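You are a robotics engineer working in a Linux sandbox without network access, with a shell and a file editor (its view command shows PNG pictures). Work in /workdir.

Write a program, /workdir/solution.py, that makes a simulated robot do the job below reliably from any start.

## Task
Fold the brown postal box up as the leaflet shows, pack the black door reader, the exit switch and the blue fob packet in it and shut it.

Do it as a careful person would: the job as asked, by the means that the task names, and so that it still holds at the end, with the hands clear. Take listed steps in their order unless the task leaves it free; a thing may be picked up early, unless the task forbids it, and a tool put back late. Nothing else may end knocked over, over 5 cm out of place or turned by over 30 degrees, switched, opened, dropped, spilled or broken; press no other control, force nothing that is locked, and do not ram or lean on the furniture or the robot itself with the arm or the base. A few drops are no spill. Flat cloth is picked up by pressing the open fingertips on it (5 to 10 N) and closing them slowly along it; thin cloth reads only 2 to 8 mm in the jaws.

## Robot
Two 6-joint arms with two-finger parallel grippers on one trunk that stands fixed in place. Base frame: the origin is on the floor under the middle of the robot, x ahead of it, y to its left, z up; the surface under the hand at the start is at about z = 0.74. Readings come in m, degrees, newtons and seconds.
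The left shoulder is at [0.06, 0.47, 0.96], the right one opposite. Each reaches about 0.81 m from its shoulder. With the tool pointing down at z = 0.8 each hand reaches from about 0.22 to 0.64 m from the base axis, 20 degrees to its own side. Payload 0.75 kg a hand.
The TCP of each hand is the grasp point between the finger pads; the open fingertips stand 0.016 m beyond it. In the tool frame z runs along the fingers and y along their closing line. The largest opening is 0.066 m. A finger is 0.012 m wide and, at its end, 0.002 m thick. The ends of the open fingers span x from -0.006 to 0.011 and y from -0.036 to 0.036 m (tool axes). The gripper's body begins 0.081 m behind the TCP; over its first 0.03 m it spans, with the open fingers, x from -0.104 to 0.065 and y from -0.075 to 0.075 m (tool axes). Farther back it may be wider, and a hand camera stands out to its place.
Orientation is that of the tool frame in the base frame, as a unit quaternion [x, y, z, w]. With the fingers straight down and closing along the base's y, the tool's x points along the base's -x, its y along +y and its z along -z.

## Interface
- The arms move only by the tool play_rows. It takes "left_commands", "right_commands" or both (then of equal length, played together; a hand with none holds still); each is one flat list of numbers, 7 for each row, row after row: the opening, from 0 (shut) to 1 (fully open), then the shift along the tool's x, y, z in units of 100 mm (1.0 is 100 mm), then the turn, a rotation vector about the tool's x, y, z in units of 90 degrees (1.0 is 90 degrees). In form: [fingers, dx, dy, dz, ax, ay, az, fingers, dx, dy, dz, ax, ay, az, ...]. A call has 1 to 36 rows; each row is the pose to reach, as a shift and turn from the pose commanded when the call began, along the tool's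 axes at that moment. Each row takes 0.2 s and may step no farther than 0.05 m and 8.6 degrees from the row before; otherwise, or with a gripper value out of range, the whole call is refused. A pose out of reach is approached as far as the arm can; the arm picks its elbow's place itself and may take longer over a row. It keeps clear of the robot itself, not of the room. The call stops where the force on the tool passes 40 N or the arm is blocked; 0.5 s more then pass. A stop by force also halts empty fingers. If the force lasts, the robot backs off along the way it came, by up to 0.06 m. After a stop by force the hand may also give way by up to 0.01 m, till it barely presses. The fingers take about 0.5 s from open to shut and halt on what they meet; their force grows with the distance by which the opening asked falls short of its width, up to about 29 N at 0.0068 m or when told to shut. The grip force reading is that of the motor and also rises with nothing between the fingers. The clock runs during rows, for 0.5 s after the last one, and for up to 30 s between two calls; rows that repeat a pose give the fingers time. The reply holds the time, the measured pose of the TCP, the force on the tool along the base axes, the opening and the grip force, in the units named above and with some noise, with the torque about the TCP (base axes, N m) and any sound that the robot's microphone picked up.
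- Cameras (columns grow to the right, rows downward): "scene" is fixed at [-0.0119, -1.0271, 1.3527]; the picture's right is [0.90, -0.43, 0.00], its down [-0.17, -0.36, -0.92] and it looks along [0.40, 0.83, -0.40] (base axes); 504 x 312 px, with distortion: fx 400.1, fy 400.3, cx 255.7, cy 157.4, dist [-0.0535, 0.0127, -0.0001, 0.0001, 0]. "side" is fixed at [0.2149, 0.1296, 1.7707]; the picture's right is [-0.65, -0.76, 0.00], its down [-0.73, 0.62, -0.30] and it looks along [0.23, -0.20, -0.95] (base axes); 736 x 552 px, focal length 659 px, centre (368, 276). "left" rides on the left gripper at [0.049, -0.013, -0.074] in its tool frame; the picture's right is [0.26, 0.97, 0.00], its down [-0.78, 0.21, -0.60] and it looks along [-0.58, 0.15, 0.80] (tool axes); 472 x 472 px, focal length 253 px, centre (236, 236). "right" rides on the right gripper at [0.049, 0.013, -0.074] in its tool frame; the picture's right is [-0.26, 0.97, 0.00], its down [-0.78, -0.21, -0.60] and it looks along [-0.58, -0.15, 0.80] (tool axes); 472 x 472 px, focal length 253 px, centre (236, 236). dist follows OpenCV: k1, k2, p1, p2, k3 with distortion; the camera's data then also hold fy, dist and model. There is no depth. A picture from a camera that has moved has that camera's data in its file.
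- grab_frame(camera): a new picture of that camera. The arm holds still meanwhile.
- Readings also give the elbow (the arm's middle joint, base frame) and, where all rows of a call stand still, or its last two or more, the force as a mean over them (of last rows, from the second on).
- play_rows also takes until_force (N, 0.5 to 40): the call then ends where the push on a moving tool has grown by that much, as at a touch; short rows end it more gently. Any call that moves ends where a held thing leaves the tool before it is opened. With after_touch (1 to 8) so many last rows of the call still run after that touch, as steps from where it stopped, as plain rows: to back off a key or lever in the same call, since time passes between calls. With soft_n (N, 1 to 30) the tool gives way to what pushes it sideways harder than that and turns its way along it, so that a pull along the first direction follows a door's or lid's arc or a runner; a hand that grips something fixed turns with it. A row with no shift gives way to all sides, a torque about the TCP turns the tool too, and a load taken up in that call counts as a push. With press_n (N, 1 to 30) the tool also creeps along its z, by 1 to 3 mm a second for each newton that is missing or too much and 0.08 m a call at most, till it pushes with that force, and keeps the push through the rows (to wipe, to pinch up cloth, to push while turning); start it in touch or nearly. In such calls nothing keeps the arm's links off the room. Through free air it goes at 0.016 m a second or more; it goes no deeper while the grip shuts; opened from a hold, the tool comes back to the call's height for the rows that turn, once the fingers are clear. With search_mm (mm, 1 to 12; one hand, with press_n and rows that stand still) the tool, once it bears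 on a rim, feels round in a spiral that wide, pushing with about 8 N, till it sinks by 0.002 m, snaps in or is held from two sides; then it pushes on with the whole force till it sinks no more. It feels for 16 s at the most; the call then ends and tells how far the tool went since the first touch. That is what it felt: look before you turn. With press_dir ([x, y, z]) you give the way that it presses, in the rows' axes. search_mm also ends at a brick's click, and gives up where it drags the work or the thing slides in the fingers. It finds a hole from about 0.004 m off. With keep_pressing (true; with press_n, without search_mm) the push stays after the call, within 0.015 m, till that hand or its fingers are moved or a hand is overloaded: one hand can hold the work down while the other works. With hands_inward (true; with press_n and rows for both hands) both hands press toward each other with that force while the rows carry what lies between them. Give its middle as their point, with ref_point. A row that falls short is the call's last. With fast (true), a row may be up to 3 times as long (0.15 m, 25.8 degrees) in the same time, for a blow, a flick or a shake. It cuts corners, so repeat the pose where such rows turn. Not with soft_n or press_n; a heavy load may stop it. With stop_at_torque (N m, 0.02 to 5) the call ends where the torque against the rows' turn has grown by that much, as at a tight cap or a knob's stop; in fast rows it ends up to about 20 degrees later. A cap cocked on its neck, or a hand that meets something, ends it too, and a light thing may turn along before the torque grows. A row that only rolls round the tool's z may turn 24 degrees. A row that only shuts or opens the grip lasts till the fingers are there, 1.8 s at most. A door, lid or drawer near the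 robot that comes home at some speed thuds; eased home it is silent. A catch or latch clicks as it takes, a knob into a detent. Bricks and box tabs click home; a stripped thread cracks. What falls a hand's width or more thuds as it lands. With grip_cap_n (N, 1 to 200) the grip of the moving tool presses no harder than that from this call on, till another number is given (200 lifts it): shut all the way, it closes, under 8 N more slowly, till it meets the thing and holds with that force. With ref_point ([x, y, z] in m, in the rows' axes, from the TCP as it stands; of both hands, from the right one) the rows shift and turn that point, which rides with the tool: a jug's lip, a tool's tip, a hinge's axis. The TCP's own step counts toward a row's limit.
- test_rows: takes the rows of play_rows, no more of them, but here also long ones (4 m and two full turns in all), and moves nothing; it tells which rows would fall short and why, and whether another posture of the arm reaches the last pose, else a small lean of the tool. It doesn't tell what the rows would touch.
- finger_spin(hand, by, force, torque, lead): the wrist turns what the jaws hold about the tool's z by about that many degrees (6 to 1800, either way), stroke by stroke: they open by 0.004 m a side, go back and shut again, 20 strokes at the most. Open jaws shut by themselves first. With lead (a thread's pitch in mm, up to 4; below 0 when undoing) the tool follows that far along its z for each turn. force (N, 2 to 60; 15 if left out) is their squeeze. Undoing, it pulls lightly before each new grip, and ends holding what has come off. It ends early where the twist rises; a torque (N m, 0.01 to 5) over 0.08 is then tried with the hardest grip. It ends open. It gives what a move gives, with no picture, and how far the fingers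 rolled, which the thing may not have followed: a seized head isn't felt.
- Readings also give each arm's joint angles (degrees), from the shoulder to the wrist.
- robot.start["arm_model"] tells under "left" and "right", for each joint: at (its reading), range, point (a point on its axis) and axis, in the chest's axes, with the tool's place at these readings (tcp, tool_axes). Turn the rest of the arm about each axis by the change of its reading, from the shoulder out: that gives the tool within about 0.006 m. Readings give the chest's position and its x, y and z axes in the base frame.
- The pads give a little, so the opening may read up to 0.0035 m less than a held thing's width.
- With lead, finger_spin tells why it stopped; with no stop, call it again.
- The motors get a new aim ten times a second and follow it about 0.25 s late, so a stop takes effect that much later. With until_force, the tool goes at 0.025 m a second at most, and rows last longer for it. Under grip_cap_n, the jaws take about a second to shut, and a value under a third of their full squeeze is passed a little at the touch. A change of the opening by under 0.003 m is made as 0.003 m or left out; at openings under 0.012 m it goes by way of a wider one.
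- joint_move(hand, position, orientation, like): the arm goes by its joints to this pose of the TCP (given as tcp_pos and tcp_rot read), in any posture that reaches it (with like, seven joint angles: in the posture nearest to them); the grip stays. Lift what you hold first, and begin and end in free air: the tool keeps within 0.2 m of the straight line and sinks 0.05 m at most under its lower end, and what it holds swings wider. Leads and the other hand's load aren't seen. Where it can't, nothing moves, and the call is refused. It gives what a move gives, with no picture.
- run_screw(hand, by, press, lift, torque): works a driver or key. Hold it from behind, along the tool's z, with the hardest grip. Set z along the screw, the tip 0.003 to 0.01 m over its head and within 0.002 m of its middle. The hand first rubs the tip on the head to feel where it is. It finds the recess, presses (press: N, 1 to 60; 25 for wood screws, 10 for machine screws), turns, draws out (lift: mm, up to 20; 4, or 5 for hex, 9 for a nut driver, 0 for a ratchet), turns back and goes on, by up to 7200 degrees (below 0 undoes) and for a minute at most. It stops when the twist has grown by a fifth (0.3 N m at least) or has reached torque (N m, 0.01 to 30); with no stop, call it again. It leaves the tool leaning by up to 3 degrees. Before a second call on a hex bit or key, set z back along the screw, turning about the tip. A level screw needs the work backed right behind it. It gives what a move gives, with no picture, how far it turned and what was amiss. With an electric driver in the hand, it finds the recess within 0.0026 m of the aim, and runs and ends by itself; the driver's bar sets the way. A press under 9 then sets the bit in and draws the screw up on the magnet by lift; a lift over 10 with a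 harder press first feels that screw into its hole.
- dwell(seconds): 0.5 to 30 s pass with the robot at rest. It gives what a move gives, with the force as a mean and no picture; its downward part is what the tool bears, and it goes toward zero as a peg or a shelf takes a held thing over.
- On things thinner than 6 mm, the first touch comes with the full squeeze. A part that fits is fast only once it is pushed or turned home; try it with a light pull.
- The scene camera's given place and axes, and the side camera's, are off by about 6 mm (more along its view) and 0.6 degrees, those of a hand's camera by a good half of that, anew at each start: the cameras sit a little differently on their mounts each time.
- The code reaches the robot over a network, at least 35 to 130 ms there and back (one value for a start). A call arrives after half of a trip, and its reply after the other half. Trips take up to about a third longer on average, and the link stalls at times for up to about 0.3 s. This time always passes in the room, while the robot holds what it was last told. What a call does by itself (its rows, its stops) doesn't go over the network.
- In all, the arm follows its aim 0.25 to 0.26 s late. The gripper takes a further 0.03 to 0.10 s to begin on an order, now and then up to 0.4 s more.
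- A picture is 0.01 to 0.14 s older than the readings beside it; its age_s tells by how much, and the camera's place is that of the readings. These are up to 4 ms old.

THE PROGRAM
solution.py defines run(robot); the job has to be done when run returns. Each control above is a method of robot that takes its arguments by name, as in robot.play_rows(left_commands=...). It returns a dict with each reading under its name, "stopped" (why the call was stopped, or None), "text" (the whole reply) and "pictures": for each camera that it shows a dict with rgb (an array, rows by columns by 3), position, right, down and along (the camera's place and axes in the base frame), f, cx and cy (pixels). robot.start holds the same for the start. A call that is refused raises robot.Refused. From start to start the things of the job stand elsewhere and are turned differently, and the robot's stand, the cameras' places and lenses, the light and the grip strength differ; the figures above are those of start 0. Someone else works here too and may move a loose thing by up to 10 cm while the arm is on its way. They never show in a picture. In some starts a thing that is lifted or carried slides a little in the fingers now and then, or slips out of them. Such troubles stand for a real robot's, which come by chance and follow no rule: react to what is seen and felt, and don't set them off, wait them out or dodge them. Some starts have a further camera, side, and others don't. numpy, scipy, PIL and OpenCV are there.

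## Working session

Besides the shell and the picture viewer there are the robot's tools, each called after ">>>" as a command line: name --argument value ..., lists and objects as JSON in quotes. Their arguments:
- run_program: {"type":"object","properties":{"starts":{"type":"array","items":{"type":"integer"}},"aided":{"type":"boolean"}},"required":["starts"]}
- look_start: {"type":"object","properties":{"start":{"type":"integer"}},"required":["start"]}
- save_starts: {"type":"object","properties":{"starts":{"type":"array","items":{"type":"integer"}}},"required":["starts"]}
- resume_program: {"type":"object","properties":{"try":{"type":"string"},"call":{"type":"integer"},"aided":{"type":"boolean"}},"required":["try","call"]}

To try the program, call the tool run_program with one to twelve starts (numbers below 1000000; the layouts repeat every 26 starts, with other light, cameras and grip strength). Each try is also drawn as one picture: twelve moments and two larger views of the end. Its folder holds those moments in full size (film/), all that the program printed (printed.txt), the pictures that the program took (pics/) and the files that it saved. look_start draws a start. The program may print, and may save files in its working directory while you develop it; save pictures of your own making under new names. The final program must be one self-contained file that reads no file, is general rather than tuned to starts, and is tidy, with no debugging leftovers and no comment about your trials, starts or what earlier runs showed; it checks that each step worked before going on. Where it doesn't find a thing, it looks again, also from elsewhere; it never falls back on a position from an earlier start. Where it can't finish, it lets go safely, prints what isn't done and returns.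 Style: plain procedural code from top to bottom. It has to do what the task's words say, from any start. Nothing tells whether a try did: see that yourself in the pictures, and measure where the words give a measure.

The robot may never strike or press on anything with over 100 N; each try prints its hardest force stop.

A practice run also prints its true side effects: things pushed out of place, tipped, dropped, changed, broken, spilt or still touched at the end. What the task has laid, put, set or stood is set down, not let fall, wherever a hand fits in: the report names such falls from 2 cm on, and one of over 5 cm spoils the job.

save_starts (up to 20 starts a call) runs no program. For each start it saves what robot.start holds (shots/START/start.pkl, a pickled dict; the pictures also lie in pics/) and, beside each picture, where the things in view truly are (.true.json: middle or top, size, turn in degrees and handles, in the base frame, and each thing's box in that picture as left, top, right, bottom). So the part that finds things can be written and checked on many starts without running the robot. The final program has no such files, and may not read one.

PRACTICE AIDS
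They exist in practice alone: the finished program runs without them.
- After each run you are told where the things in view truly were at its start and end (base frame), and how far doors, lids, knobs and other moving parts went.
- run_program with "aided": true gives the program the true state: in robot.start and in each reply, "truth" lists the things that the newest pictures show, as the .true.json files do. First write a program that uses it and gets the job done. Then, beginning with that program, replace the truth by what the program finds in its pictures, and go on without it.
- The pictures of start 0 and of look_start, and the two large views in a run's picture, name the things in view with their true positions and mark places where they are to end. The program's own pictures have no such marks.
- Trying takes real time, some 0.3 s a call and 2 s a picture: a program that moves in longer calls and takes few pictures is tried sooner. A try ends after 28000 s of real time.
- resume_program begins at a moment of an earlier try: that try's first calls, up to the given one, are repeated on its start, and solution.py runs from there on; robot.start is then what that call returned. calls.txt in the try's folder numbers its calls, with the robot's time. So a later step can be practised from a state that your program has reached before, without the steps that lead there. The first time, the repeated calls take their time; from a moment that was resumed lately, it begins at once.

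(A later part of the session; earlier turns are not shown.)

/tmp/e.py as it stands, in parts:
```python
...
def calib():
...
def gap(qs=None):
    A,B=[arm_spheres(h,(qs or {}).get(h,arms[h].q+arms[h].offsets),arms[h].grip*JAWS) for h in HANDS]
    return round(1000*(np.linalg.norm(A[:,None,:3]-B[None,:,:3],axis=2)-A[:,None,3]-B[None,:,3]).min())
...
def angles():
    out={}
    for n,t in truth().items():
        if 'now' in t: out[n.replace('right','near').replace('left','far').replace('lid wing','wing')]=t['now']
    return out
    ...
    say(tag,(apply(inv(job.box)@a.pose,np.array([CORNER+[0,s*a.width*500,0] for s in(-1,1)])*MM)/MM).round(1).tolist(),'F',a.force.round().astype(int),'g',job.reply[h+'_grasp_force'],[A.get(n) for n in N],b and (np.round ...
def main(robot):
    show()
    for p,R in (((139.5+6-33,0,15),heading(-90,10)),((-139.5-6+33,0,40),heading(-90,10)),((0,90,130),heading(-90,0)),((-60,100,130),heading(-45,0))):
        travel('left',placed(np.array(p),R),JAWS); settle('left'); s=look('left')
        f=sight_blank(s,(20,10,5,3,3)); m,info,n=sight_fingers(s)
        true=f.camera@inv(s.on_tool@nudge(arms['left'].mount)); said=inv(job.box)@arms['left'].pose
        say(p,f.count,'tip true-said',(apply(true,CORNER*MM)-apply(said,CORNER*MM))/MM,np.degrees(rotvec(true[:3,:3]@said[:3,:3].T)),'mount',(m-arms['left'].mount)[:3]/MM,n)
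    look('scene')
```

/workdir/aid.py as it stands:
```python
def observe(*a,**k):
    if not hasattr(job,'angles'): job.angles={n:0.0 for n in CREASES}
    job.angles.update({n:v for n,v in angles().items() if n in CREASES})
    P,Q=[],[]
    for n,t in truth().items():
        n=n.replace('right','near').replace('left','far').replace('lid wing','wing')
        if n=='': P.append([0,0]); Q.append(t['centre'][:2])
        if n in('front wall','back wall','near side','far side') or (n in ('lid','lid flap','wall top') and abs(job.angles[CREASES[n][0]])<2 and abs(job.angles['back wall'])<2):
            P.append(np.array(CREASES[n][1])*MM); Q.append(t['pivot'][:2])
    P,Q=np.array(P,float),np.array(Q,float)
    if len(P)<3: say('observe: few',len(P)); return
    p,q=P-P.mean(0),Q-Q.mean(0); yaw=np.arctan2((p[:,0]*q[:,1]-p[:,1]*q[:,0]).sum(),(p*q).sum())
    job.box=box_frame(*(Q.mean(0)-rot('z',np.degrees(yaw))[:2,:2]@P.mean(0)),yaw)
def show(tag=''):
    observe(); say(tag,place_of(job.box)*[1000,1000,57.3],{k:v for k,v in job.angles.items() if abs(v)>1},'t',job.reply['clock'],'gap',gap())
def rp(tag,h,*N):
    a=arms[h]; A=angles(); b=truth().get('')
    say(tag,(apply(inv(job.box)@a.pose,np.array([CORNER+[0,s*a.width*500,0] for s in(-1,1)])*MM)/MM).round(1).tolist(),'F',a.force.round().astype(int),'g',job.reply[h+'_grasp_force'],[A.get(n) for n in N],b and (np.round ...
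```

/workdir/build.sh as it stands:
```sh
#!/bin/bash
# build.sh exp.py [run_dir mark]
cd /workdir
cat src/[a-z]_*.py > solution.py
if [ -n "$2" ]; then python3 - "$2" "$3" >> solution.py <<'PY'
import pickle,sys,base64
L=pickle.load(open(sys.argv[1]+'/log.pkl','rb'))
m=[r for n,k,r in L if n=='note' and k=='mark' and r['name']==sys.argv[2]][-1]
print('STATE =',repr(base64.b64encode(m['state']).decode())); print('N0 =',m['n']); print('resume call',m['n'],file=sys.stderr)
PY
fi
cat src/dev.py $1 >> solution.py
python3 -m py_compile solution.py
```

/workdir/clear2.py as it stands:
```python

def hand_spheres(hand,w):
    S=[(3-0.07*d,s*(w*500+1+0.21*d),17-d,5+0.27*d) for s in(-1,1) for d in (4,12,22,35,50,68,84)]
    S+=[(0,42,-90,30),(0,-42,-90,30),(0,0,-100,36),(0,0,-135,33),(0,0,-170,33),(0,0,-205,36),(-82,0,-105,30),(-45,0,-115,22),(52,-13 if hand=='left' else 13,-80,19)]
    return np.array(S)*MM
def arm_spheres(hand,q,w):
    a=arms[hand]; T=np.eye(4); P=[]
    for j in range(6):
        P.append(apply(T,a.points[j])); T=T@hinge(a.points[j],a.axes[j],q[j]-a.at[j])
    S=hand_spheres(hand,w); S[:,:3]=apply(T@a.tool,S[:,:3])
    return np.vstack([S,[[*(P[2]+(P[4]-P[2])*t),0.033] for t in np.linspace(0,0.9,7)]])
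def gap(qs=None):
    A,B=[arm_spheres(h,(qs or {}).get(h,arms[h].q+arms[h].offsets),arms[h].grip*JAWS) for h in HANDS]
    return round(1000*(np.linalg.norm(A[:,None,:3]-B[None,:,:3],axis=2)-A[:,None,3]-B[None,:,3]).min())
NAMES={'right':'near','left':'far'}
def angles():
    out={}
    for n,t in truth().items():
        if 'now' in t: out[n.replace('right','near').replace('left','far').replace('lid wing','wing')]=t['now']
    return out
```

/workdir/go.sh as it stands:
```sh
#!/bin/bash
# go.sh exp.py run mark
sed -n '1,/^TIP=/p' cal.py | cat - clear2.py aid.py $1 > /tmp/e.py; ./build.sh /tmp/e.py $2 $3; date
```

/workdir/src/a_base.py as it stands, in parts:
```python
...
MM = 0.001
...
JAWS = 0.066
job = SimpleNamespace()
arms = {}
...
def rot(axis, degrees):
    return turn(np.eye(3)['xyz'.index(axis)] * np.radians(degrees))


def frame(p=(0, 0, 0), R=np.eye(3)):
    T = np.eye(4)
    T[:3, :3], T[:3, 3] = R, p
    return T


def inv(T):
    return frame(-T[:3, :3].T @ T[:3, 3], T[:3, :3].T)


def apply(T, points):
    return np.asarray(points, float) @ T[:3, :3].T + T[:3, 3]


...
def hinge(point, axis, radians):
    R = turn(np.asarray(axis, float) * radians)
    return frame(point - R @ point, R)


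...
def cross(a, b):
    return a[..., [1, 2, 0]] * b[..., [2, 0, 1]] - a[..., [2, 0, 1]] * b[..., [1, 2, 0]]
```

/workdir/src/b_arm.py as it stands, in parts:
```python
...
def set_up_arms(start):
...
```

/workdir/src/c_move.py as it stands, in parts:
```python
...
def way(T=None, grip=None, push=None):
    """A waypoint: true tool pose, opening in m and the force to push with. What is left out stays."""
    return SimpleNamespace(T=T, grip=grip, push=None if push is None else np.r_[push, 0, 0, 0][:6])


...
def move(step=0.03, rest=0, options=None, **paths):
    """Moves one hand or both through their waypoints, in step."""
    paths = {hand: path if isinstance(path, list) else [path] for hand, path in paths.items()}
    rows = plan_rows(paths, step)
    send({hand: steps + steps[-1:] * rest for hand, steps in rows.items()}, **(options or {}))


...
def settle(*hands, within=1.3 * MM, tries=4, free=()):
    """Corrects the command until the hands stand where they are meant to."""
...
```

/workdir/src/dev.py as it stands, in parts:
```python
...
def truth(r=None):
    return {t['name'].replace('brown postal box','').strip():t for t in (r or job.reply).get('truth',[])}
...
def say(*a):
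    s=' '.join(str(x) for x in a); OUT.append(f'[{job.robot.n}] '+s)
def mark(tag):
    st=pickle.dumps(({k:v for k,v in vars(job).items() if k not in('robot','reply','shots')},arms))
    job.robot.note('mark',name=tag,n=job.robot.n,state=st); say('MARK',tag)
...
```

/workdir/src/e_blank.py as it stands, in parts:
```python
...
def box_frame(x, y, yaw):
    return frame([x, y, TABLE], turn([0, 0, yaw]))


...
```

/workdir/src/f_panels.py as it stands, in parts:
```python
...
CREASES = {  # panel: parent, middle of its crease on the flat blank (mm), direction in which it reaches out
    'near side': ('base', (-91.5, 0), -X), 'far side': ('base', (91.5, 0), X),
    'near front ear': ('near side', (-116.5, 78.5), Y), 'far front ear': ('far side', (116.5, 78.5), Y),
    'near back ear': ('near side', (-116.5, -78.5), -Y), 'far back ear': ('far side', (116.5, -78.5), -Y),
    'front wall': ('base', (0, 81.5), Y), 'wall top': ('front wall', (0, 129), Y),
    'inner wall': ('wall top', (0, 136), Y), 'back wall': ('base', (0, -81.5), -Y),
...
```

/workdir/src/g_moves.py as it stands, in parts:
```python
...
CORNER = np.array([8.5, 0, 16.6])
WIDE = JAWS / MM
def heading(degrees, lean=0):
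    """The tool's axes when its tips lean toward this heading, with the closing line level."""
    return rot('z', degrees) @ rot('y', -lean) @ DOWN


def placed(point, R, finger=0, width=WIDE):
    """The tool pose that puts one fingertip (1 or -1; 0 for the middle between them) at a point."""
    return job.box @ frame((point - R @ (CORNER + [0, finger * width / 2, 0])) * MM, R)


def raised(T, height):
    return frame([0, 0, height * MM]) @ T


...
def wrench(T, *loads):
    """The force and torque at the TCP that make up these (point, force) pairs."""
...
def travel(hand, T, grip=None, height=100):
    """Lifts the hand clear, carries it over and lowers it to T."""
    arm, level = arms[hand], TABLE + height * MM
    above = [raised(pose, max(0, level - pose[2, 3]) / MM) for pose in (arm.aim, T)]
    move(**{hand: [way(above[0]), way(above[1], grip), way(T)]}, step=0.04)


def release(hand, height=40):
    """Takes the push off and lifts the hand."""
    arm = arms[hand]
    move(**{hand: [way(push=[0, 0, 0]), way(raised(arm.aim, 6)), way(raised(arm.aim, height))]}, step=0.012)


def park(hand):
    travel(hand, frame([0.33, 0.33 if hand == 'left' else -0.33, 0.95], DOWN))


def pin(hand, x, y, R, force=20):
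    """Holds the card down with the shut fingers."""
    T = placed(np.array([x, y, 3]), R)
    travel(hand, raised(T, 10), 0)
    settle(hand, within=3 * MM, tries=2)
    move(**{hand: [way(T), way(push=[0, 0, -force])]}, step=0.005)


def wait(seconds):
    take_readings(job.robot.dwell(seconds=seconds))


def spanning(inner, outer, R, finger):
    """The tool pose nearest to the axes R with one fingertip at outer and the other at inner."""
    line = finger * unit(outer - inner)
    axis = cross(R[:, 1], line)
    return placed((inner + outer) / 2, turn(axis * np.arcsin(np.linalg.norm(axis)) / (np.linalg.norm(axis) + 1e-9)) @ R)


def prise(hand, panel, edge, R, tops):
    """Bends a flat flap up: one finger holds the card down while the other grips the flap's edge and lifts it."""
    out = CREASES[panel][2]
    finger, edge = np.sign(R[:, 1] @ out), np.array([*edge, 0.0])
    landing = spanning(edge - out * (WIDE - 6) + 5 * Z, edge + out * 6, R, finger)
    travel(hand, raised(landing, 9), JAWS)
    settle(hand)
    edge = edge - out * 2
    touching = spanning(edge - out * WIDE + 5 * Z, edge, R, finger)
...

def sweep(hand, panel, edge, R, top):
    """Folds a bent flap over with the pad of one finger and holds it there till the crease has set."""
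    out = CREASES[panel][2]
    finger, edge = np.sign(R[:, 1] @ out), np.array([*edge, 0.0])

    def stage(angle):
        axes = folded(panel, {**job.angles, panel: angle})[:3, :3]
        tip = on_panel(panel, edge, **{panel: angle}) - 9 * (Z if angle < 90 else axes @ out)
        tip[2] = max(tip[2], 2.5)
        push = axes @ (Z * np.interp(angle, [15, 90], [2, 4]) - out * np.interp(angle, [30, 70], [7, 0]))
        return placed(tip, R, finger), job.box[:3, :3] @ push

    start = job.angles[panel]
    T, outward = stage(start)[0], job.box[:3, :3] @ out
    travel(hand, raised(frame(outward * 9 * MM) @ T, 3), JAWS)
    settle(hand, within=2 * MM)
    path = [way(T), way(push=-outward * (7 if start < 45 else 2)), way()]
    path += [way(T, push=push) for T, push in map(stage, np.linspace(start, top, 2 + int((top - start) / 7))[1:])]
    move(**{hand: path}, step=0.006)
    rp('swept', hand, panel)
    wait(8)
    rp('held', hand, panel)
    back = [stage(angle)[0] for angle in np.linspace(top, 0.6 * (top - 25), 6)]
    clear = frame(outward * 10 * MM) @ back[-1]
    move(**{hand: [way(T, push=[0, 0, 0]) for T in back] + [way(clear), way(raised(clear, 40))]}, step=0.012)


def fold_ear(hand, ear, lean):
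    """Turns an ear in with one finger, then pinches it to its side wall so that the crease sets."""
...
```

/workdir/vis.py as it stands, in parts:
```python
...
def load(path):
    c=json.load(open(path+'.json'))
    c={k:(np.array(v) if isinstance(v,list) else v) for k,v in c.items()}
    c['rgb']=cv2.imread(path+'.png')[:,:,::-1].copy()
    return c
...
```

View /tmp/m.png

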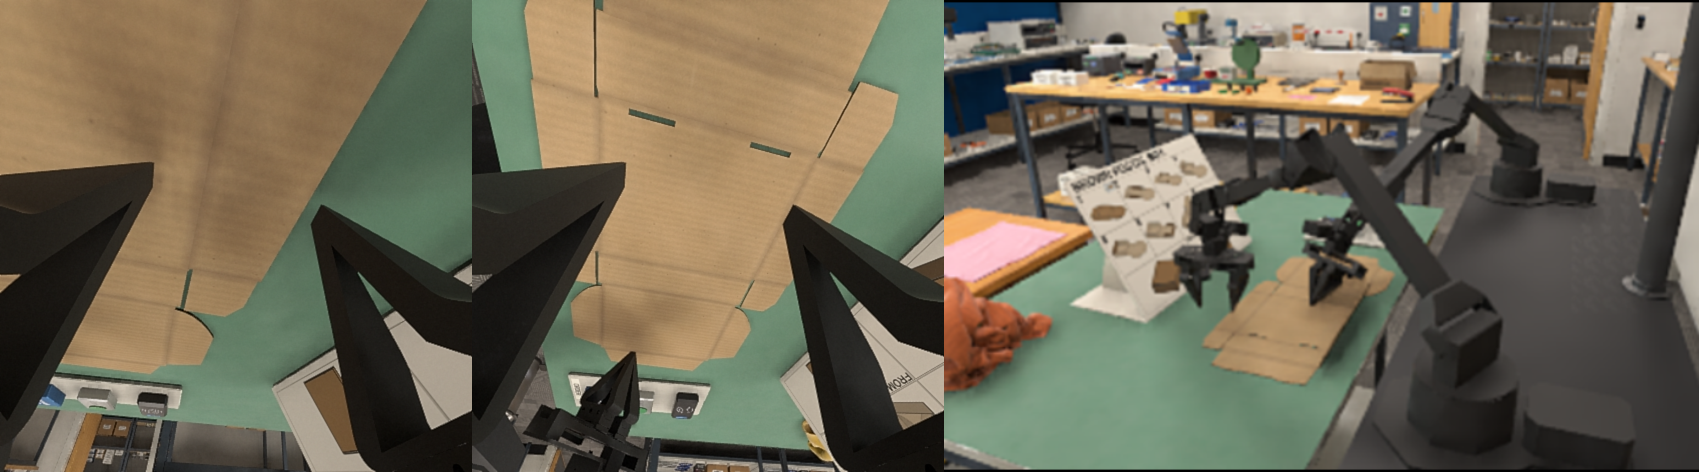

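```bash
cd /workdir; python3 - <<'EOF'
s=open('aid.py').read()
s=s.replace("    job.box=box_frame(*(Q.mean(0)-rot('z',np.degrees(yaw))[:2,:2]@P.mean(0)),yaw)\n","    T=box_frame(*(Q.mean(0)-rot('z',np.degrees(yaw))[:2,:2]@P.mean(0)),yaw)\n    if not hasattr(job,'to_cal'): job.to_cal=job.box@inv(T)\n    job.box=job.to_cal@T\n")
s=s.replace("apply(inv(job.box),b['centre'])","apply(inv(job.box)@job.to_cal,b['centre'])")
s=s.replace("    observe(); say(tag,","    if cam: job.reply={**job.reply,'truth':job.robot.grab_frame(camera=cam)['truth']}\n    observe(); say(tag,").replace("def show(tag=''):","def show(tag='',cam=None):")
open('aid.py','w').write(s)
s=open('src/g_moves.py').read()
s=s.replace("def pin(hand, x, y, R, force=20)","def pin(hand, x, y, R, force=14)")
open('src/g_moves.py','w').write(s)
s=open('e15.py').read()
open('drag.py','w').write(s[:s.index('def main')])
EOF
sed -i 's/aid.py \$1/aid.py drag.py $1/' go.sh
cat > e15.py <<'EOF'
def main(robot):
    show(); drag(box_frame(0.42,0.17,0)); show('moved'); mark('moved')
    travel('right',placed(np.array([0,-230,100]),heading(58,30)))
    prise('left','far side',(139.5,0),heading(-90,10),{'far side':45}); show('','left')
    prise('left','near side',(-139.5,0),heading(-90,10),{'near side':45}); show('','left'); mark('prised')
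    travel('left',placed(np.array([0,100,100]),heading(-90,10)))
    pin('right',0,-55,heading(65,42)); show('pin','left')
    sweep('left','far side',(139.5,30),heading(-90,20),133); show('','left')
    sweep('left','near side',(-139.5,30),heading(-90,20),133); show('','left'); mark('sides')
    fold_ear('left','far front ear',0); show('','left')
    fold_ear('left','near front ear',0); show('','left'); mark('ears')
EOF
./go.sh e15.py runs/007_start22 cal
```

```text
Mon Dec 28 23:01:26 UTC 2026resume call 26
```

>>> resume_program --try "runs/007_start22" --call 26 --aided true

```text
start 22: the program ran to its end; ended at 203 s after 61 calls; force stops 3, the hardest at 81 N; side effects: none; picture: runs/029_start22/film.png
truly, at the start (base frame, m): brown postal box middle [0.45, 0.15, 0.741], turned -180.0 degrees; black door reader middle [0.512, -0.274, 0.757], turned -86.0 degrees; brown postal box inside top [0.45, 0.148, 0.743], turned -180.0 degrees; exit switch middle [0.427, -0.279, 0.757], turned -86.0 degrees; blue fob packet middle [0.344, -0.284, 0.756], turned -86.0 degrees; brown postal box lid flap middle [0.45, -0.153, 0.741], turned to 0.0 degrees (shut 90.0, open 0.0); order board middle [0.422, -0.279, 0.744], turned -86.0 degrees; brown postal box right back ear middle [0.335, 0.044, 0.741], turned to 0.0 degrees (shut 90.0, open 0.0); brown postal box right side middle [0.334, 0.15, 0.741], turned to 0.0 degrees (shut 90.0, open 0.0); brown postal box back wall middle [0.45, 0.044, 0.741], turned to -0.0 degrees (shut 90.0, open 0.0); brown postal box lid middle [0.45, -0.057, 0.741], turned to 0.0 degrees (shut 90.0, open 0.0); brown postal box right lid wing middle [0.345, -0.06, 0.741], turned to 0.0 degrees (shut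 90.0, open 0.0); brown postal box right front ear middle [0.334, 0.257, 0.741], turned to -0.0 degrees (shut 90.0, open 0.0); brown postal box left lid wing middle [0.555, -0.06, 0.741], turned to 0.0 degrees (shut 90.0, open 0.0); brown postal box front wall middle [0.45, 0.255, 0.741], turned to -0.0 degrees (shut 90.0, open 0.0); brown postal box left back ear middle [0.565, 0.044, 0.741], turned to 0.0 degrees (shut 90.0, open 0.0)
truly, at the end (base frame, m): brown postal box middle [0.435, 0.136, 0.742], turned -178.0 degrees; black door reader middle [0.512, -0.274, 0.757], turned -86.0 degrees; brown postal box inside top [0.435, 0.134, 0.743], turned -178.0 degrees; exit switch middle [0.427, -0.279, 0.757], turned -86.0 degrees; blue fob packet middle [0.344, -0.284, 0.756], turned -86.0 degrees; brown postal box right front ear middle [0.316, 0.24, 0.742], turned to 0.0 degrees (shut 90.0, open 0.0); brown postal box back wall middle [0.439, 0.03, 0.742], turned to -0.0 degrees (shut 90.0, open 0.0); brown postal box right side middle [0.319, 0.132, 0.742], turned to 0.1 degrees (shut 90.0, open 0.0); brown postal box right back ear middle [0.323, 0.027, 0.742], turned to 0.2 degrees (shut 90.0, open 0.0); brown postal box front wall middle [0.431, 0.242, 0.742], turned to 0.0 degrees (shut 90.0, open 0.0); brown postal box wall top middle [0.431, 0.269, 0.742], turned to -0.0 degrees (shut 90.0, open 0.0); brown postal box left side middle [0.551, 0.14, 0.742], turned to 0.0 degrees (shut 90.0, open 0.0); brown postal box inner wall middle [0.43, 0.296, 0.742], turned to -0.0 degrees (shut 90.0, open 0.0); brown postal box left back ear middle [0.554, 0.035, 0.742], turned to 0.1 degrees (shut 90.0, open 0.0); brown postal box lid middle [0.442, -0.07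, 0.741], turned to 0.0 degrees (shut 90.0, open 0.0); brown postal box left front ear middle [0.547, 0.247, 0.742], turned to 0.0 degrees (shut 90.0, open 0.0)
truly, parts that move: brown postal box lid flap turns from 90 (shut) to 0 (open) degrees: 0 at the start, 0 to 0 on the way, 0 at the end; brown postal box right back ear turns from 90 (shut) to 0 (open) degrees: 0 at the start, 0 to 0.2 on the way, 0.2 at the end; brown postal box right side turns from 90 (shut) to 0 (open) degrees: 0 at the start, 0 to 0.1 on the way, 0.1 at the end; brown postal box back wall turns from 90 (shut) to 0 (open) degrees: -0 at the start, -0 to 0.1 on the way, -0 at the end; brown postal box lid turns from 90 (shut) to 0 (open) degrees: 0 at the start, -0.1 to 0 on the way, 0 at the end; brown postal box right lid wing turns from 90 (shut) to 0 (open) degrees: 0 at the start, 0 to 0 on the way, 0 at the end; brown postal box right front ear turns from 90 (shut) to 0 (open) degrees: -0 at the start, -0 to 0.1 on the way, 0 at the end; brown postal box left lid wing turns from 90 (shut) to 0 (open) degrees: 0 at the start, 0 to 0 on the way, 0 at the end
```

```bash
cd /workdir; cat $(ls -d runs/* | tail -1)/out.txt
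```

```text
[26]  [457.6 149.7   0.1] {} t 43.9 gap 505
[30] dragged [[-20.3, 28.7, 3.0], [-20.3, 28.7, 3.0]] F [ 4 -1  4] g 24.5 [] (array([10, -2,  1]), 0) gap 124 
[30] dragged [[-15.3, -233.1, 2.7], [-15.3, -233.1, 2.7]] F [5 0 6] g 25.6 [] (array([10, -2,  1]), 0) gap 124 
[31] moved [430.9 167.5   0.3] {} t 55.2 gap 121
[31] MARK moved
[38] touch [[68.6, -3.5, 4.9], [134.4, -4.0, -0.2]] F [ 5 -2  0] g 0.0 [-0.0] (array([-4, -1,  2]), 0) gap 147 
[39] press [[66.5, -6.2, 2.7], [132.1, -7.8, -0.0]] F [-3 -1 19] g 0.0 [0.0] (array([-8, -1,  1]), 0) gap 142 
[40] squeeze [[69.5, -5.6, 2.7], [131.5, -7.1, 0.0]] F [-1  0 19] g 7.5 [0.1] (array([-7, -1,  1]), 0) gap 143 
[41] lifted [[77.7, -5.5, 2.9], [77.7, -5.5, 2.9]] F [ 0  0 18] g 17.7 [0.1] (array([ 0, -1,  1]), 0) gap 119 
[45]  [421.4 168.5   1.6] {} t 88.0 gap 105
[49] touch [[-136.1, -0.7, -0.3], [-70.3, -0.6, 4.4]] F [-4  1  4] g 0.8 [-0.0] (array([3, 0, 2]), 0) gap 138 
[50] press [[-135.9, -0.3, -0.2], [-70.4, 0.7, 2.8]] F [ 0  2 28] g 0.0 [0.0] (array([4, 0, 2]), 0) gap 138 
[51] squeeze [[-135.4, -0.1, -0.3], [-71.7, 0.6, 2.6]] F [-4  4 34] g 10.2 [0.0] (array([3, 0, 1]), 0) gap 138 
[52] lifted [[-98.2, 2.0, 16.5], [-75.6, 2.5, 3.3]] F [ 6 -5 23] g 0.3 [0.0] (array([0, 2, 1]), 0) gap 131 
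[56]  [417.5 172.3   1. ] {} t 113.7 gap 127
[56] MARK prised
[62] pin [418.7 174.3   0.9] {} t 121.7 gap 68
[65] swept [[-4.0, 26.8, 23.5], [61.7, 25.8, 22.7]] F [ 3 -2 -2] g 0.0 [0.0] (array([1, 0, 1]), 0) gap 3 
[66] held [[-4.8, 26.6, 24.0], [60.9, 25.6, 23.2]] F [ 2 -2 -2] g 0.0 [0.0] (array([1, 0, 1]), 0) gap 3 
[68]  [419.3 175.3   1. ] {} t 141.7 gap 69
[72] swept [[-62.4, 36.2, 28.8], [3.4, 37.2, 28.7]] F [-2  1  0] g 0.1 [0.0] (array([ 0, -1,  1]), 0) gap 8 
[73] held [[-61.4, 36.3, 28.6], [4.4, 37.1, 28.5]] F [-1  1  0] g 0.1 [0.0] (array([0, 0, 1]), 0) gap 7 
[75]  [419.5 175.4   1. ] {} t 163.4 gap 61
[75] MARK sides
[77] turned [[120.8, 66.3, 30.7], [186.6, 67.0, 30.3]] F [-4  3  0] g 0.1 [-0.0, 0.0] (array([ 2, -1,  1]), 0) gap 108 
[78] pinched [[107.5, 50.7, 2.6], [125.1, 50.8, 2.6]] F [ 1 -1 -1] g 0.1 [0.0, -0.0] (array([ 2, -1,  1]), 0) gap 71 
[79] held [[108.8, 50.9, 3.1], [122.4, 51.0, 3.1]] F [0 0 0] g 0.1 [0.0, 0.0] (array([2, 0, 1]), 0) gap 70 
[81]  [420.9 175.4   0.4] {} t 183.6 gap 46
[83] turned [[-129.2, 116.8, 2.8], [-118.9, 116.8, 2.9]] F [-1  0  4] g 0.1 [-0.0, -0.0] (array([1, 0, 1]), 0) gap 80 stopped in row 4 (left hand): the force on the tool passed its limit at 46 N (the readings are from after the stop); the commanded pose is now the measured one
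[84] pinched [[-118.7, 54.0, 2.6], [-104.2, 54.1, 2.6]] F [-2  6  9] g 0.1 [0.0, -0.0] (array([  6, -30,   2]), 0) gap 20 
[85] held [[-118.9, 50.9, 2.5], [-104.6, 51.1, 2.5]] F [0 4 6] g 0.1 [0.0, -0.0] (array([  7, -32,   2]), 0) gap 18 
[87]  [442.6 136.2   2. ] {} t 202.6 gap 29
[87] MARK ears
```

```bash
cd /workdir; python3 - <<'EOF'
s=open('src/g_moves.py').read()
a,b=s.index('def prise('),s.index('def sweep(')
new='''def fingertip(hand, finger):
    arm = arms[hand]
    return apply(inv(job.box) @ arm.pose, (CORNER + [0, finger * arm.width / MM / 2, 0]) * MM) / MM


def prise(hand, panel, edge, R, length, top=34, press=28, squeeze=10):
    """Bends a flat flap up: one finger holds the card down while the other grips the flap's edge and lifts it."""
    arm, out = arms[hand], CREASES[panel][2]
    finger, outer = np.sign(R[:, 1] @ out), np.array([*edge, -0.5]) + out * 4.5
    inner = outer - out * WIDE + 3.5 * Z
    T = spanning(inner, outer, R, finger)
    travel(hand, raised(T, 9), JAWS)
    settle(hand)
    move(**{hand: [way(T), way(push=wrench(T, (inner, -16 * Z), (outer, -2 * Z)))]}, step=0.004)
    rp('press', hand, panel)
    move(**{hand: way(grip=0)}, rest=5, options=dict(grip_cap_n=squeeze))
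    rp('squeeze', hand, panel)
    first, inner, span = arm.pose, fingertip(hand, -finger), arm.width / MM
    arm.aim, arm.aim_q, arm.turned_at = first, arm.q.copy(), arm.q.copy()
    path = []
    for angle in np.radians(np.arange(0, top + 1, 3)):
        run, rise = span - length * (1 - np.cos(angle)), length * np.sin(angle) - 3
        tilt, width = np.arctan2(rise, run) + 3 / span, np.hypot(run, rise)
        swing = hinge(inner * MM, cross(out, Z), tilt)
        T = job.box @ swing @ frame(out * (width - span) / 2 * MM) @ inv(job.box) @ first
        outer = inner + out * run + Z * rise
        path.append(way(T, push=wrench(T, (inner, -press * Z), (outer, min(2.5, 12 * angle) * Z - (2 + 14 * tilt) * out))))
    for a, b in ((0, 1), (1, 3), (3, 6), (6, 20)):
        move(**{hand: path[a:b]}, step=0.006)
        rp('lifted', hand, panel)
        if job.reply['stopped'] or arm.width < 0.04:
            break
    else:
        wait(3)
    move(**{hand: way(grip=JAWS)}, rest=2, options=dict(grip_cap_n=200))
    release(hand)


'''
open('src/g_moves.py','w').write(s[:a]+new+s[b:])
EOF
cat > e17.py <<'EOF'
def main(robot):
    set_up_arms(robot.start); job.shots=[]; calib(); show('cal','left'); job.box=job.box
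    drag(box_frame(0.42,max(0.16,job.box[1,3]+0.02),0)); show('moved'); mark('moved')
    travel('right',placed(np.array([0,-280,100]),heading(30,10)))
    prise('left','far side',(139.5,0),heading(-90,15),48); show('','left')
    prise('left','near side',(-139.5,0),heading(-90,5),48); show('','left')
    prise('left','inner wall',(0,183),heading(0,0),50,top=45); show('','left'); park('left')
    prise('right','far wing',(127.5,-220),heading(90,28),40.5); show('','right')
    prise('right','near wing',(-127.5,-220),heading(90,5),40.5); show('','right')
    prise('right','lid flap',(0,-322),heading(0,5),39); show('','right')
EOF
python3 - <<'EOF'
s=open('/workdir/aid.py').read()
s=s[:s.index('def rp(')]+'''def rp(tag,h,*N):
    a=arms[h]; A=angles(); b=truth().get('')
    say(tag,*[' '.join('%.1f'%v for v in fingertip(h,s))+' |' for s in(-1,1)],'F',*a.force.round().astype(int),'g',job.reply[h+'_grasp_force'],[A.get(n) for n in N],*(np.round(apply(inv(job.box)@job.to_cal,b['centre'])*1000).astype(int) if b else ''),('gap',gap()) if gap()<15 else '',(job.reply['stopped'] or '')[:90],*[l for l in job.reply['text'].split('\\n') if 'sound' in l or 'hear' in l])
'''
open('/workdir/aid.py','w').write(s)
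EOF
./go.sh e17.py; python3 -c "
import json,glob
for i in range(26):
    t=json.load(open(glob.glob(f'/workdir/shots/{i}/pics/*scene.true.json')[0]))['things']; d={x['name']:x for x in t}
    b=d.get('brown postal box'); o=d.get('order board')
    print(i,b and b['centre'][:2],o and (o['centre'][:2],o['yaw']),end=' ; ')
"
```

```text
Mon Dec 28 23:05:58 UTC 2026
0 [0.5, 0.2] ([0.473, -0.264], -89.0) ; 1 [0.35, 0.15] ([0.34, -0.308], 177.0) ; 2 [0.4, 0.2] ([0.396, -0.27], -73.0) ; 3 [0.45, 0.05] ([0.432, -0.401], -90.0) ; 4 [0.35, 0.1] ([0.35, -0.39], -109.0) ; 5 [0.35, 0.15] None ; 6 [0.45, 0.1] ([0.432, -0.36], -91.0) ; 7 [0.35, 0.1] ([0.363, -0.351], -92.0) ; 8 [0.35, 0.05] None ; 9 [0.4, 0.15] ([0.382, -0.322], -106.0) ; 10 [0.45, 0.15] ([0.447, -0.297], -96.0) ; 11 [0.395, 0.096] ([0.398, -0.348], -89.0) ; 12 [0.5, 0.2] ([0.478, -0.265], -72.0) ; 13 [0.4, 0.1] ([0.371, -0.334], -82.0) ; 14 [0.45, 0.1] ([0.412, -0.384], -173.0) ; 15 [0.5, 0.2] ([0.477, -0.261], -97.0) ; 16 [0.45, 0.1] ([0.424, -0.337], 81.0) ; 17 [0.4, 0.15] ([0.396, -0.328], -74.0) ; 18 [0.4, 0.2] ([0.381, -0.279], -76.0) ; 19 [0.45, 0.05] ([0.426, -0.386], -75.0) ; 20 [0.45, 0.05] ([0.428, -0.379], -113.0) ; 21 [0.5, 0.2] ([0.497, -0.256], -88.0) ; 22 [0.45, 0.15] ([0.422, -0.279], -86.0) ; 23 [0.45, 0.05] ([0.435, -0.395], -78.0) ; 24 [0.35, 0.05] ([0.336, -0.422], -88.0) ; 25 [0.4, 0.1] ([0.419, -0.38], -99.0) ; 
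```

>>> run_program --starts '[22,0,4]' --aided true

```text
start 22: the program ran to its end; ended at 195 s after 103 calls; force stops 5, the hardest at 50 N; side effects: none; picture: runs/030_start22/film.png
truly, at the start (base frame, m): brown postal box middle [0.45, 0.15, 0.741], turned -180.0 degrees; black door reader middle [0.512, -0.274, 0.757], turned -86.0 degrees; brown postal box inside top [0.45, 0.148, 0.743], turned -180.0 degrees; exit switch middle [0.427, -0.279, 0.757], turned -86.0 degrees; blue fob packet middle [0.344, -0.284, 0.756], turned -86.0 degrees; brown postal box lid flap middle [0.45, -0.153, 0.741], turned to 0.0 degrees (shut 90.0, open 0.0); order board middle [0.422, -0.279, 0.744], turned -86.0 degrees; brown postal box right back ear middle [0.335, 0.044, 0.741], turned to 0.0 degrees (shut 90.0, open 0.0); brown postal box right side middle [0.334, 0.15, 0.741], turned to 0.0 degrees (shut 90.0, open 0.0); brown postal box back wall middle [0.45, 0.044, 0.741], turned to -0.0 degrees (shut 90.0, open 0.0); brown postal box lid middle [0.45, -0.057, 0.741], turned to 0.0 degrees (shut 90.0, open 0.0); brown postal box right lid wing middle [0.345, -0.06, 0.741], turned to 0.0 degrees (shut 90.0, open 0.0); brown postal box right front ear middle [0.334, 0.257, 0.741], turned to -0.0 degrees (shut 90.0, open 0.0); brown postal box left lid wing middle [0.555, -0.06, 0.741], turned to 0.0 degrees (shut 90.0, open 0.0); brown postal box front wall middle [0.45, 0.255, 0.741], turned to -0.0 degrees (shut 90.0, open 0.0); brown postal box left back ear middle [0.565, 0.044, 0.741], turned to 0.0 degrees (shut 90.0, open 0.0)
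truly, at the end (base frame, m): brown postal box middle [0.425, 0.17, 0.742], turned 180.0 degrees; black door reader middle [0.512, -0.274, 0.757], turned -86.0 degrees; brown postal box inside top [0.425, 0.169, 0.743], turned 180.0 degrees; exit switch middle [0.427, -0.279, 0.757], turned -86.0 degrees; blue fob packet middle [0.344, -0.284, 0.756], turned -86.0 degrees; brown postal box lid flap middle [0.424, -0.132, 0.742], turned to 0.6 degrees (shut 90.0, open 0.0); brown postal box lid middle [0.424, -0.036, 0.741], turned to 0.0 degrees (shut 90.0, open 0.0); brown postal box left lid wing middle [0.53, -0.039, 0.742], turned to 0.7 degrees (shut 90.0, open 0.0); brown postal box right lid wing middle [0.319, -0.039, 0.746], turned to 15.3 degrees (shut 90.0, open 0.0); order board middle [0.422, -0.279, 0.744], turned -86.0 degrees; brown postal box back wall middle [0.424, 0.065, 0.742], turned to -0.0 degrees (shut 90.0, open 0.0); brown postal box right front ear middle [0.309, 0.278, 0.742], turned to 0.0 degrees (shut 90.0, open 0.0); brown postal box left back ear middle [0.539, 0.065, 0.747], turned to 0.0 degrees (shut 90.0, open 0.0); brown postal box right back ear middle [0.309, 0.065, 0.742], turned to 0.1 degrees (shut 90.0, open 0.0); brown postal box inner wall middle [0.425, 0.33, 0.742], turned to 0.0 degrees (shut 90.0, open 0.0); brown postal box wall top middle [0.425, 0.304, 0.742], turned to 0.2 degrees (shut 90.0, open 0.0)
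truly, parts that move: brown postal box lid flap turns from 90 (shut) to 0 (open) degrees: 0 at the start, 0 to 0.6 on the way, 0.6 at the end; brown postal box right back ear turns from 90 (shut) to 0 (open) degrees: 0 at the start, 0 to 0.1 on the way, 0.1 at the end; brown postal box right side turns from 90 (shut) to 0 (open) degrees: 0 at the start, 0 to 0.3 on the way, 0.3 at the end; brown postal box back wall turns from 90 (shut) to 0 (open) degrees: -0 at the start, -0 to 0.1 on the way, -0 at the end; brown postal box lid turns from 90 (shut) to 0 (open) degrees: 0 at the start, -0.1 to 0 on the way, 0 at the end; brown postal box right lid wing turns from 90 (shut) to 0 (open) degrees: 0 at the start, 0 to 35.5 on the way, 15.3 at the end; brown postal box right front ear turns from 90 (shut) to 0 (open) degrees: -0 at the start, -0 to -0 on the way, 0 at the end; brown postal box left lid wing turns from 90 (shut) to 0 (open) degrees: 0 at the start, 0 to 0.9 on the way, 0.7 at the end

start 0: the program ran to its end; ended at 21 s after 13 calls; force stops 0; side effects: none; picture: runs/030_start0/film.png
truly, at the start (base frame, m): brown postal box middle [0.5, 0.2, 0.741], turned -180.0 degrees; black door reader middle [0.563, -0.262, 0.757], turned -89.0 degrees; brown postal box inside top [0.5, 0.198, 0.743], turned -180.0 degrees; exit switch middle [0.478, -0.264, 0.757], turned -89.0 degrees; blue fob packet middle [0.395, -0.266, 0.756], turned -89.0 degrees; brown postal box right back ear middle [0.385, 0.094, 0.741], turned to 0.0 degrees (shut 90.0, open 0.0); brown postal box right side middle [0.384, 0.2, 0.741], turned to 0.0 degrees (shut 90.0, open 0.0); brown postal box right lid wing middle [0.395, -0.01, 0.741],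 turned to 0.0 degrees (shut 90.0, open 0.0); brown postal box right front ear middle [0.384, 0.307, 0.741], turned to -0.0 degrees (shut 90.0, open 0.0); brown postal box back wall middle [0.5, 0.094, 0.741], turned to -0.0 degrees (shut 90.0, open 0.0); order board middle [0.473, -0.264, 0.744], turned -89.0 degrees; brown postal box lid middle [0.5, -0.007, 0.741], turned to 0.0 degrees (shut 90.0, open 0.0); brown postal box front wall middle [0.5, 0.305, 0.741], turned to -0.0 degrees (shut 90.0, open 0.0); brown postal box lid flap middle [0.5, -0.103, 0.741], turned to 0.0 degrees (shut 90.0, open 0.0); brown postal box wall top middle [0.5, 0.333, 0.741], turned to -0.0 degrees (shut 90.0, open 0.0); brown postal box inner wall middle [0.5, 0.36, 0.741], turned to 0.0 degrees (shut 90.0, open 0.0)
truly, at the end (base frame, m): brown postal box middle [0.5, 0.2, 0.741], turned -180.0 degrees; black door reader middle [0.563, -0.262, 0.757], turned -89.0 degrees; brown postal box inside top [0.5, 0.198, 0.743], turned -180.0 degrees; exit switch middle [0.478, -0.264, 0.757], turned -89.0 degrees; blue fob packet middle [0.395, -0.266, 0.756], turned -89.0 degrees; brown postal box right front ear middle [0.384, 0.307, 0.741], turned to -0.0 degrees (shut 90.0, open 0.0); brown postal box right side middle [0.384, 0.2, 0.741], turned to 0.0 degrees (shut 90.0, open 0.0); brown postal box wall top middle [0.5, 0.333, 0.741], turned to -0.0 degrees (shut 90.0, open 0.0); brown postal box front wall middle [0.5, 0.305, 0.741], turned to -0.0 degrees (shut 90.0, open 0.0); brown postal box inner wall middle [0.5, 0.36, 0.741], turned to 0.0 degrees (shut 90.0, open 0.0); order board middle [0.473, -0.264, 0.744], turned -89.0 degrees; brown postal box right back ear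 middle [0.385, 0.094, 0.741], turned to 0.0 degrees (shut 90.0, open 0.0); brown postal box left front ear middle [0.616, 0.307, 0.741], turned to -0.0 degrees (shut 90.0, open 0.0); brown postal box back wall middle [0.5, 0.094, 0.741], turned to -0.0 degrees (shut 90.0, open 0.0); brown postal box lid flap middle [0.5, -0.103, 0.741], turned to 0.0 degrees (shut 90.0, open 0.0); brown postal box left side middle [0.616, 0.2, 0.741], turned to 0.0 degrees (shut 90.0, open 0.0)
truly, parts that move: brown postal box right back ear turns from 90 (shut) to 0 (open) degrees: 0 at the start, 0 to 0 on the way, 0 at the end; brown postal box right side turns from 90 (shut) to 0 (open) degrees: 0 at the start, 0 to 0 on the way, 0 at the end; brown postal box right lid wing turns from 90 (shut) to 0 (open) degrees: 0 at the start, 0 to 0 on the way, 0 at the end; brown postal box right front ear turns from 90 (shut) to 0 (open) degrees: -0 at the start, -0 to -0 on the way, -0 at the end; brown postal box back wall turns from 90 (shut) to 0 (open) degrees: -0 at the start, -0 to -0 on the way, -0 at the end; brown postal box lid turns from 90 (shut) to 0 (open) degrees: 0 at the start, 0 to 0 on the way, 0 at the end; brown postal box front wall turns from 90 (shut) to 0 (open) degrees: -0 at the start, -0 to -0 on the way, -0 at the end; brown postal box lid flap turns from 90 (shut) to 0 (open) degrees: 0 at the start, 0 to 0 on the way, 0 at the end
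EXC

start 4: the program ran to its end; ended at 184 s after 92 calls; force stops 5, the hardest at 45 N; side effects: none; picture: runs/030_start4/film.png
truly, at the start (base frame, m): brown postal box middle [0.35, 0.1, 0.741], turned -180.0 degrees; black door reader middle [0.435, -0.419, 0.757], turned -109.0 degrees; brown postal box inside top [0.35, 0.098, 0.743], turned -180.0 degrees; exit switch middle [0.355, -0.392, 0.757], turned -109.0 degrees; blue fob packet middle [0.276, -0.365, 0.756], turned -109.0 degrees; brown postal box back wall middle [0.35, -0.006, 0.741], turned to -0.0 degrees (shut 90.0, open 0.0); brown postal box left back ear middle [0.465, -0.006, 0.741], turned to 0.0 degrees (shut 90.0, open 0.0); brown postal box right back ear middle [0.235, -0.006, 0.741], turned to 0.0 degrees (shut 90.0, open 0.0); brown postal box left side middle [0.466, 0.1, 0.741], turned to 0.0 degrees (shut 90.0, open 0.0); brown postal box right side middle [0.234, 0.1, 0.741], turned to 0.0 degrees (shut 90.0, open 0.0); brown postal box lid middle [0.35, -0.107, 0.741], turned to 0.0 degrees (shut 90.0, open 0.0); order board middle [0.35, -0.39, 0.744], turned -109.0 degrees; brown postal box front wall middle [0.35, 0.205, 0.741], turned to -0.0 degrees (shut 90.0, open 0.0); brown postal box left lid wing middle [0.455, -0.11, 0.741], turned to 0.0 degrees (shut 90.0, open 0.0); brown postal box right lid wing middle [0.245, -0.11, 0.741], turned to 0.0 degrees (shut 90.0, open 0.0); brown postal box wall top middle [0.35, 0.233, 0.741], turned to -0.0 degrees (shut 90.0, open 0.0)
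truly, at the end (base frame, m): brown postal box middle [0.411, 0.156, 0.742], turned 180.0 degrees; black door reader middle [0.435, -0.419, 0.757], turned -109.0 degrees; brown postal box inside top [0.411, 0.155, 0.743], turned 180.0 degrees; exit switch middle [0.355, -0.392, 0.757], turned -109.0 degrees; blue fob packet middle [0.276, -0.365, 0.756], turned -109.0 degrees; brown postal box lid flap middle [0.411, -0.146, 0.742], turned to 0.3 degrees (shut 90.0, open 0.0); brown postal box lid middle [0.411, -0.05, 0.741], turned to 0.0 degrees (shut 90.0, open 0.0); brown postal box left lid wing middle [0.516, -0.053, 0.742], turned to 0.4 degrees (shut 90.0, open 0.0); brown postal box right lid wing middle [0.305, -0.053, 0.742], turned to 0.6 degrees (shut 90.0, open 0.0); brown postal box back wall middle [0.411, 0.05, 0.742], turned to -0.0 degrees (shut 90.0, open 0.0); brown postal box right front ear middle [0.296, 0.264, 0.742], turned to -0.0 degrees (shut 90.0, open 0.0); brown postal box inner wall middle [0.412, 0.316, 0.742], turned to 0.0 degrees (shut 90.0, open 0.0); brown postal box left back ear middle [0.527, 0.051, 0.742], turned to 0.0 degrees (shut 90.0, open 0.0); brown postal box wall top middle [0.412, 0.289, 0.742], turned to 0.2 degrees (shut 90.0, open 0.0); brown postal box right back ear middle [0.296, 0.051, 0.742], turned to 0.0 degrees (shut 90.0, open 0.0); brown postal box front wall middle [0.411, 0.262, 0.742], turned to -0.0 degrees (shut 90.0, open 0.0)
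truly, parts that move: brown postal box back wall turns from 90 (shut) to 0 (open) degrees: -0 at the start, -0.1 to -0 on the way, -0 at the end; brown postal box left back ear turns from 90 (shut) to 0 (open) degrees: 0 at the start, 0 to 0 on the way, 0 at the end; brown postal box right back ear turns from 90 (shut) to 0 (open) degrees: 0 at the start, 0 to 0 on the way, 0 at the end; brown postal box left side turns from 90 (shut) to 0 (open) degrees: 0 at the start, 0 to 0.4 on the way, 0.4 at the end; brown postal box right side turns from 90 (shut) to 0 (open) degrees: 0 at the start, 0 to 0.3 on the way, 0.2 at the end; brown postal box lid turns from 90 (shut) to 0 (open) degrees: 0 at the start, 0 to 0.1 on the way, 0 at the end; brown postal box front wall turns from 90 (shut) to 0 (open) degrees: -0 at the start, -0 to -0 on the way, -0 at the end; brown postal box left lid wing turns from 90 (shut) to 0 (open) degrees: 0 at the start, 0 to 6.3 on the way, 0.4 at the end
```

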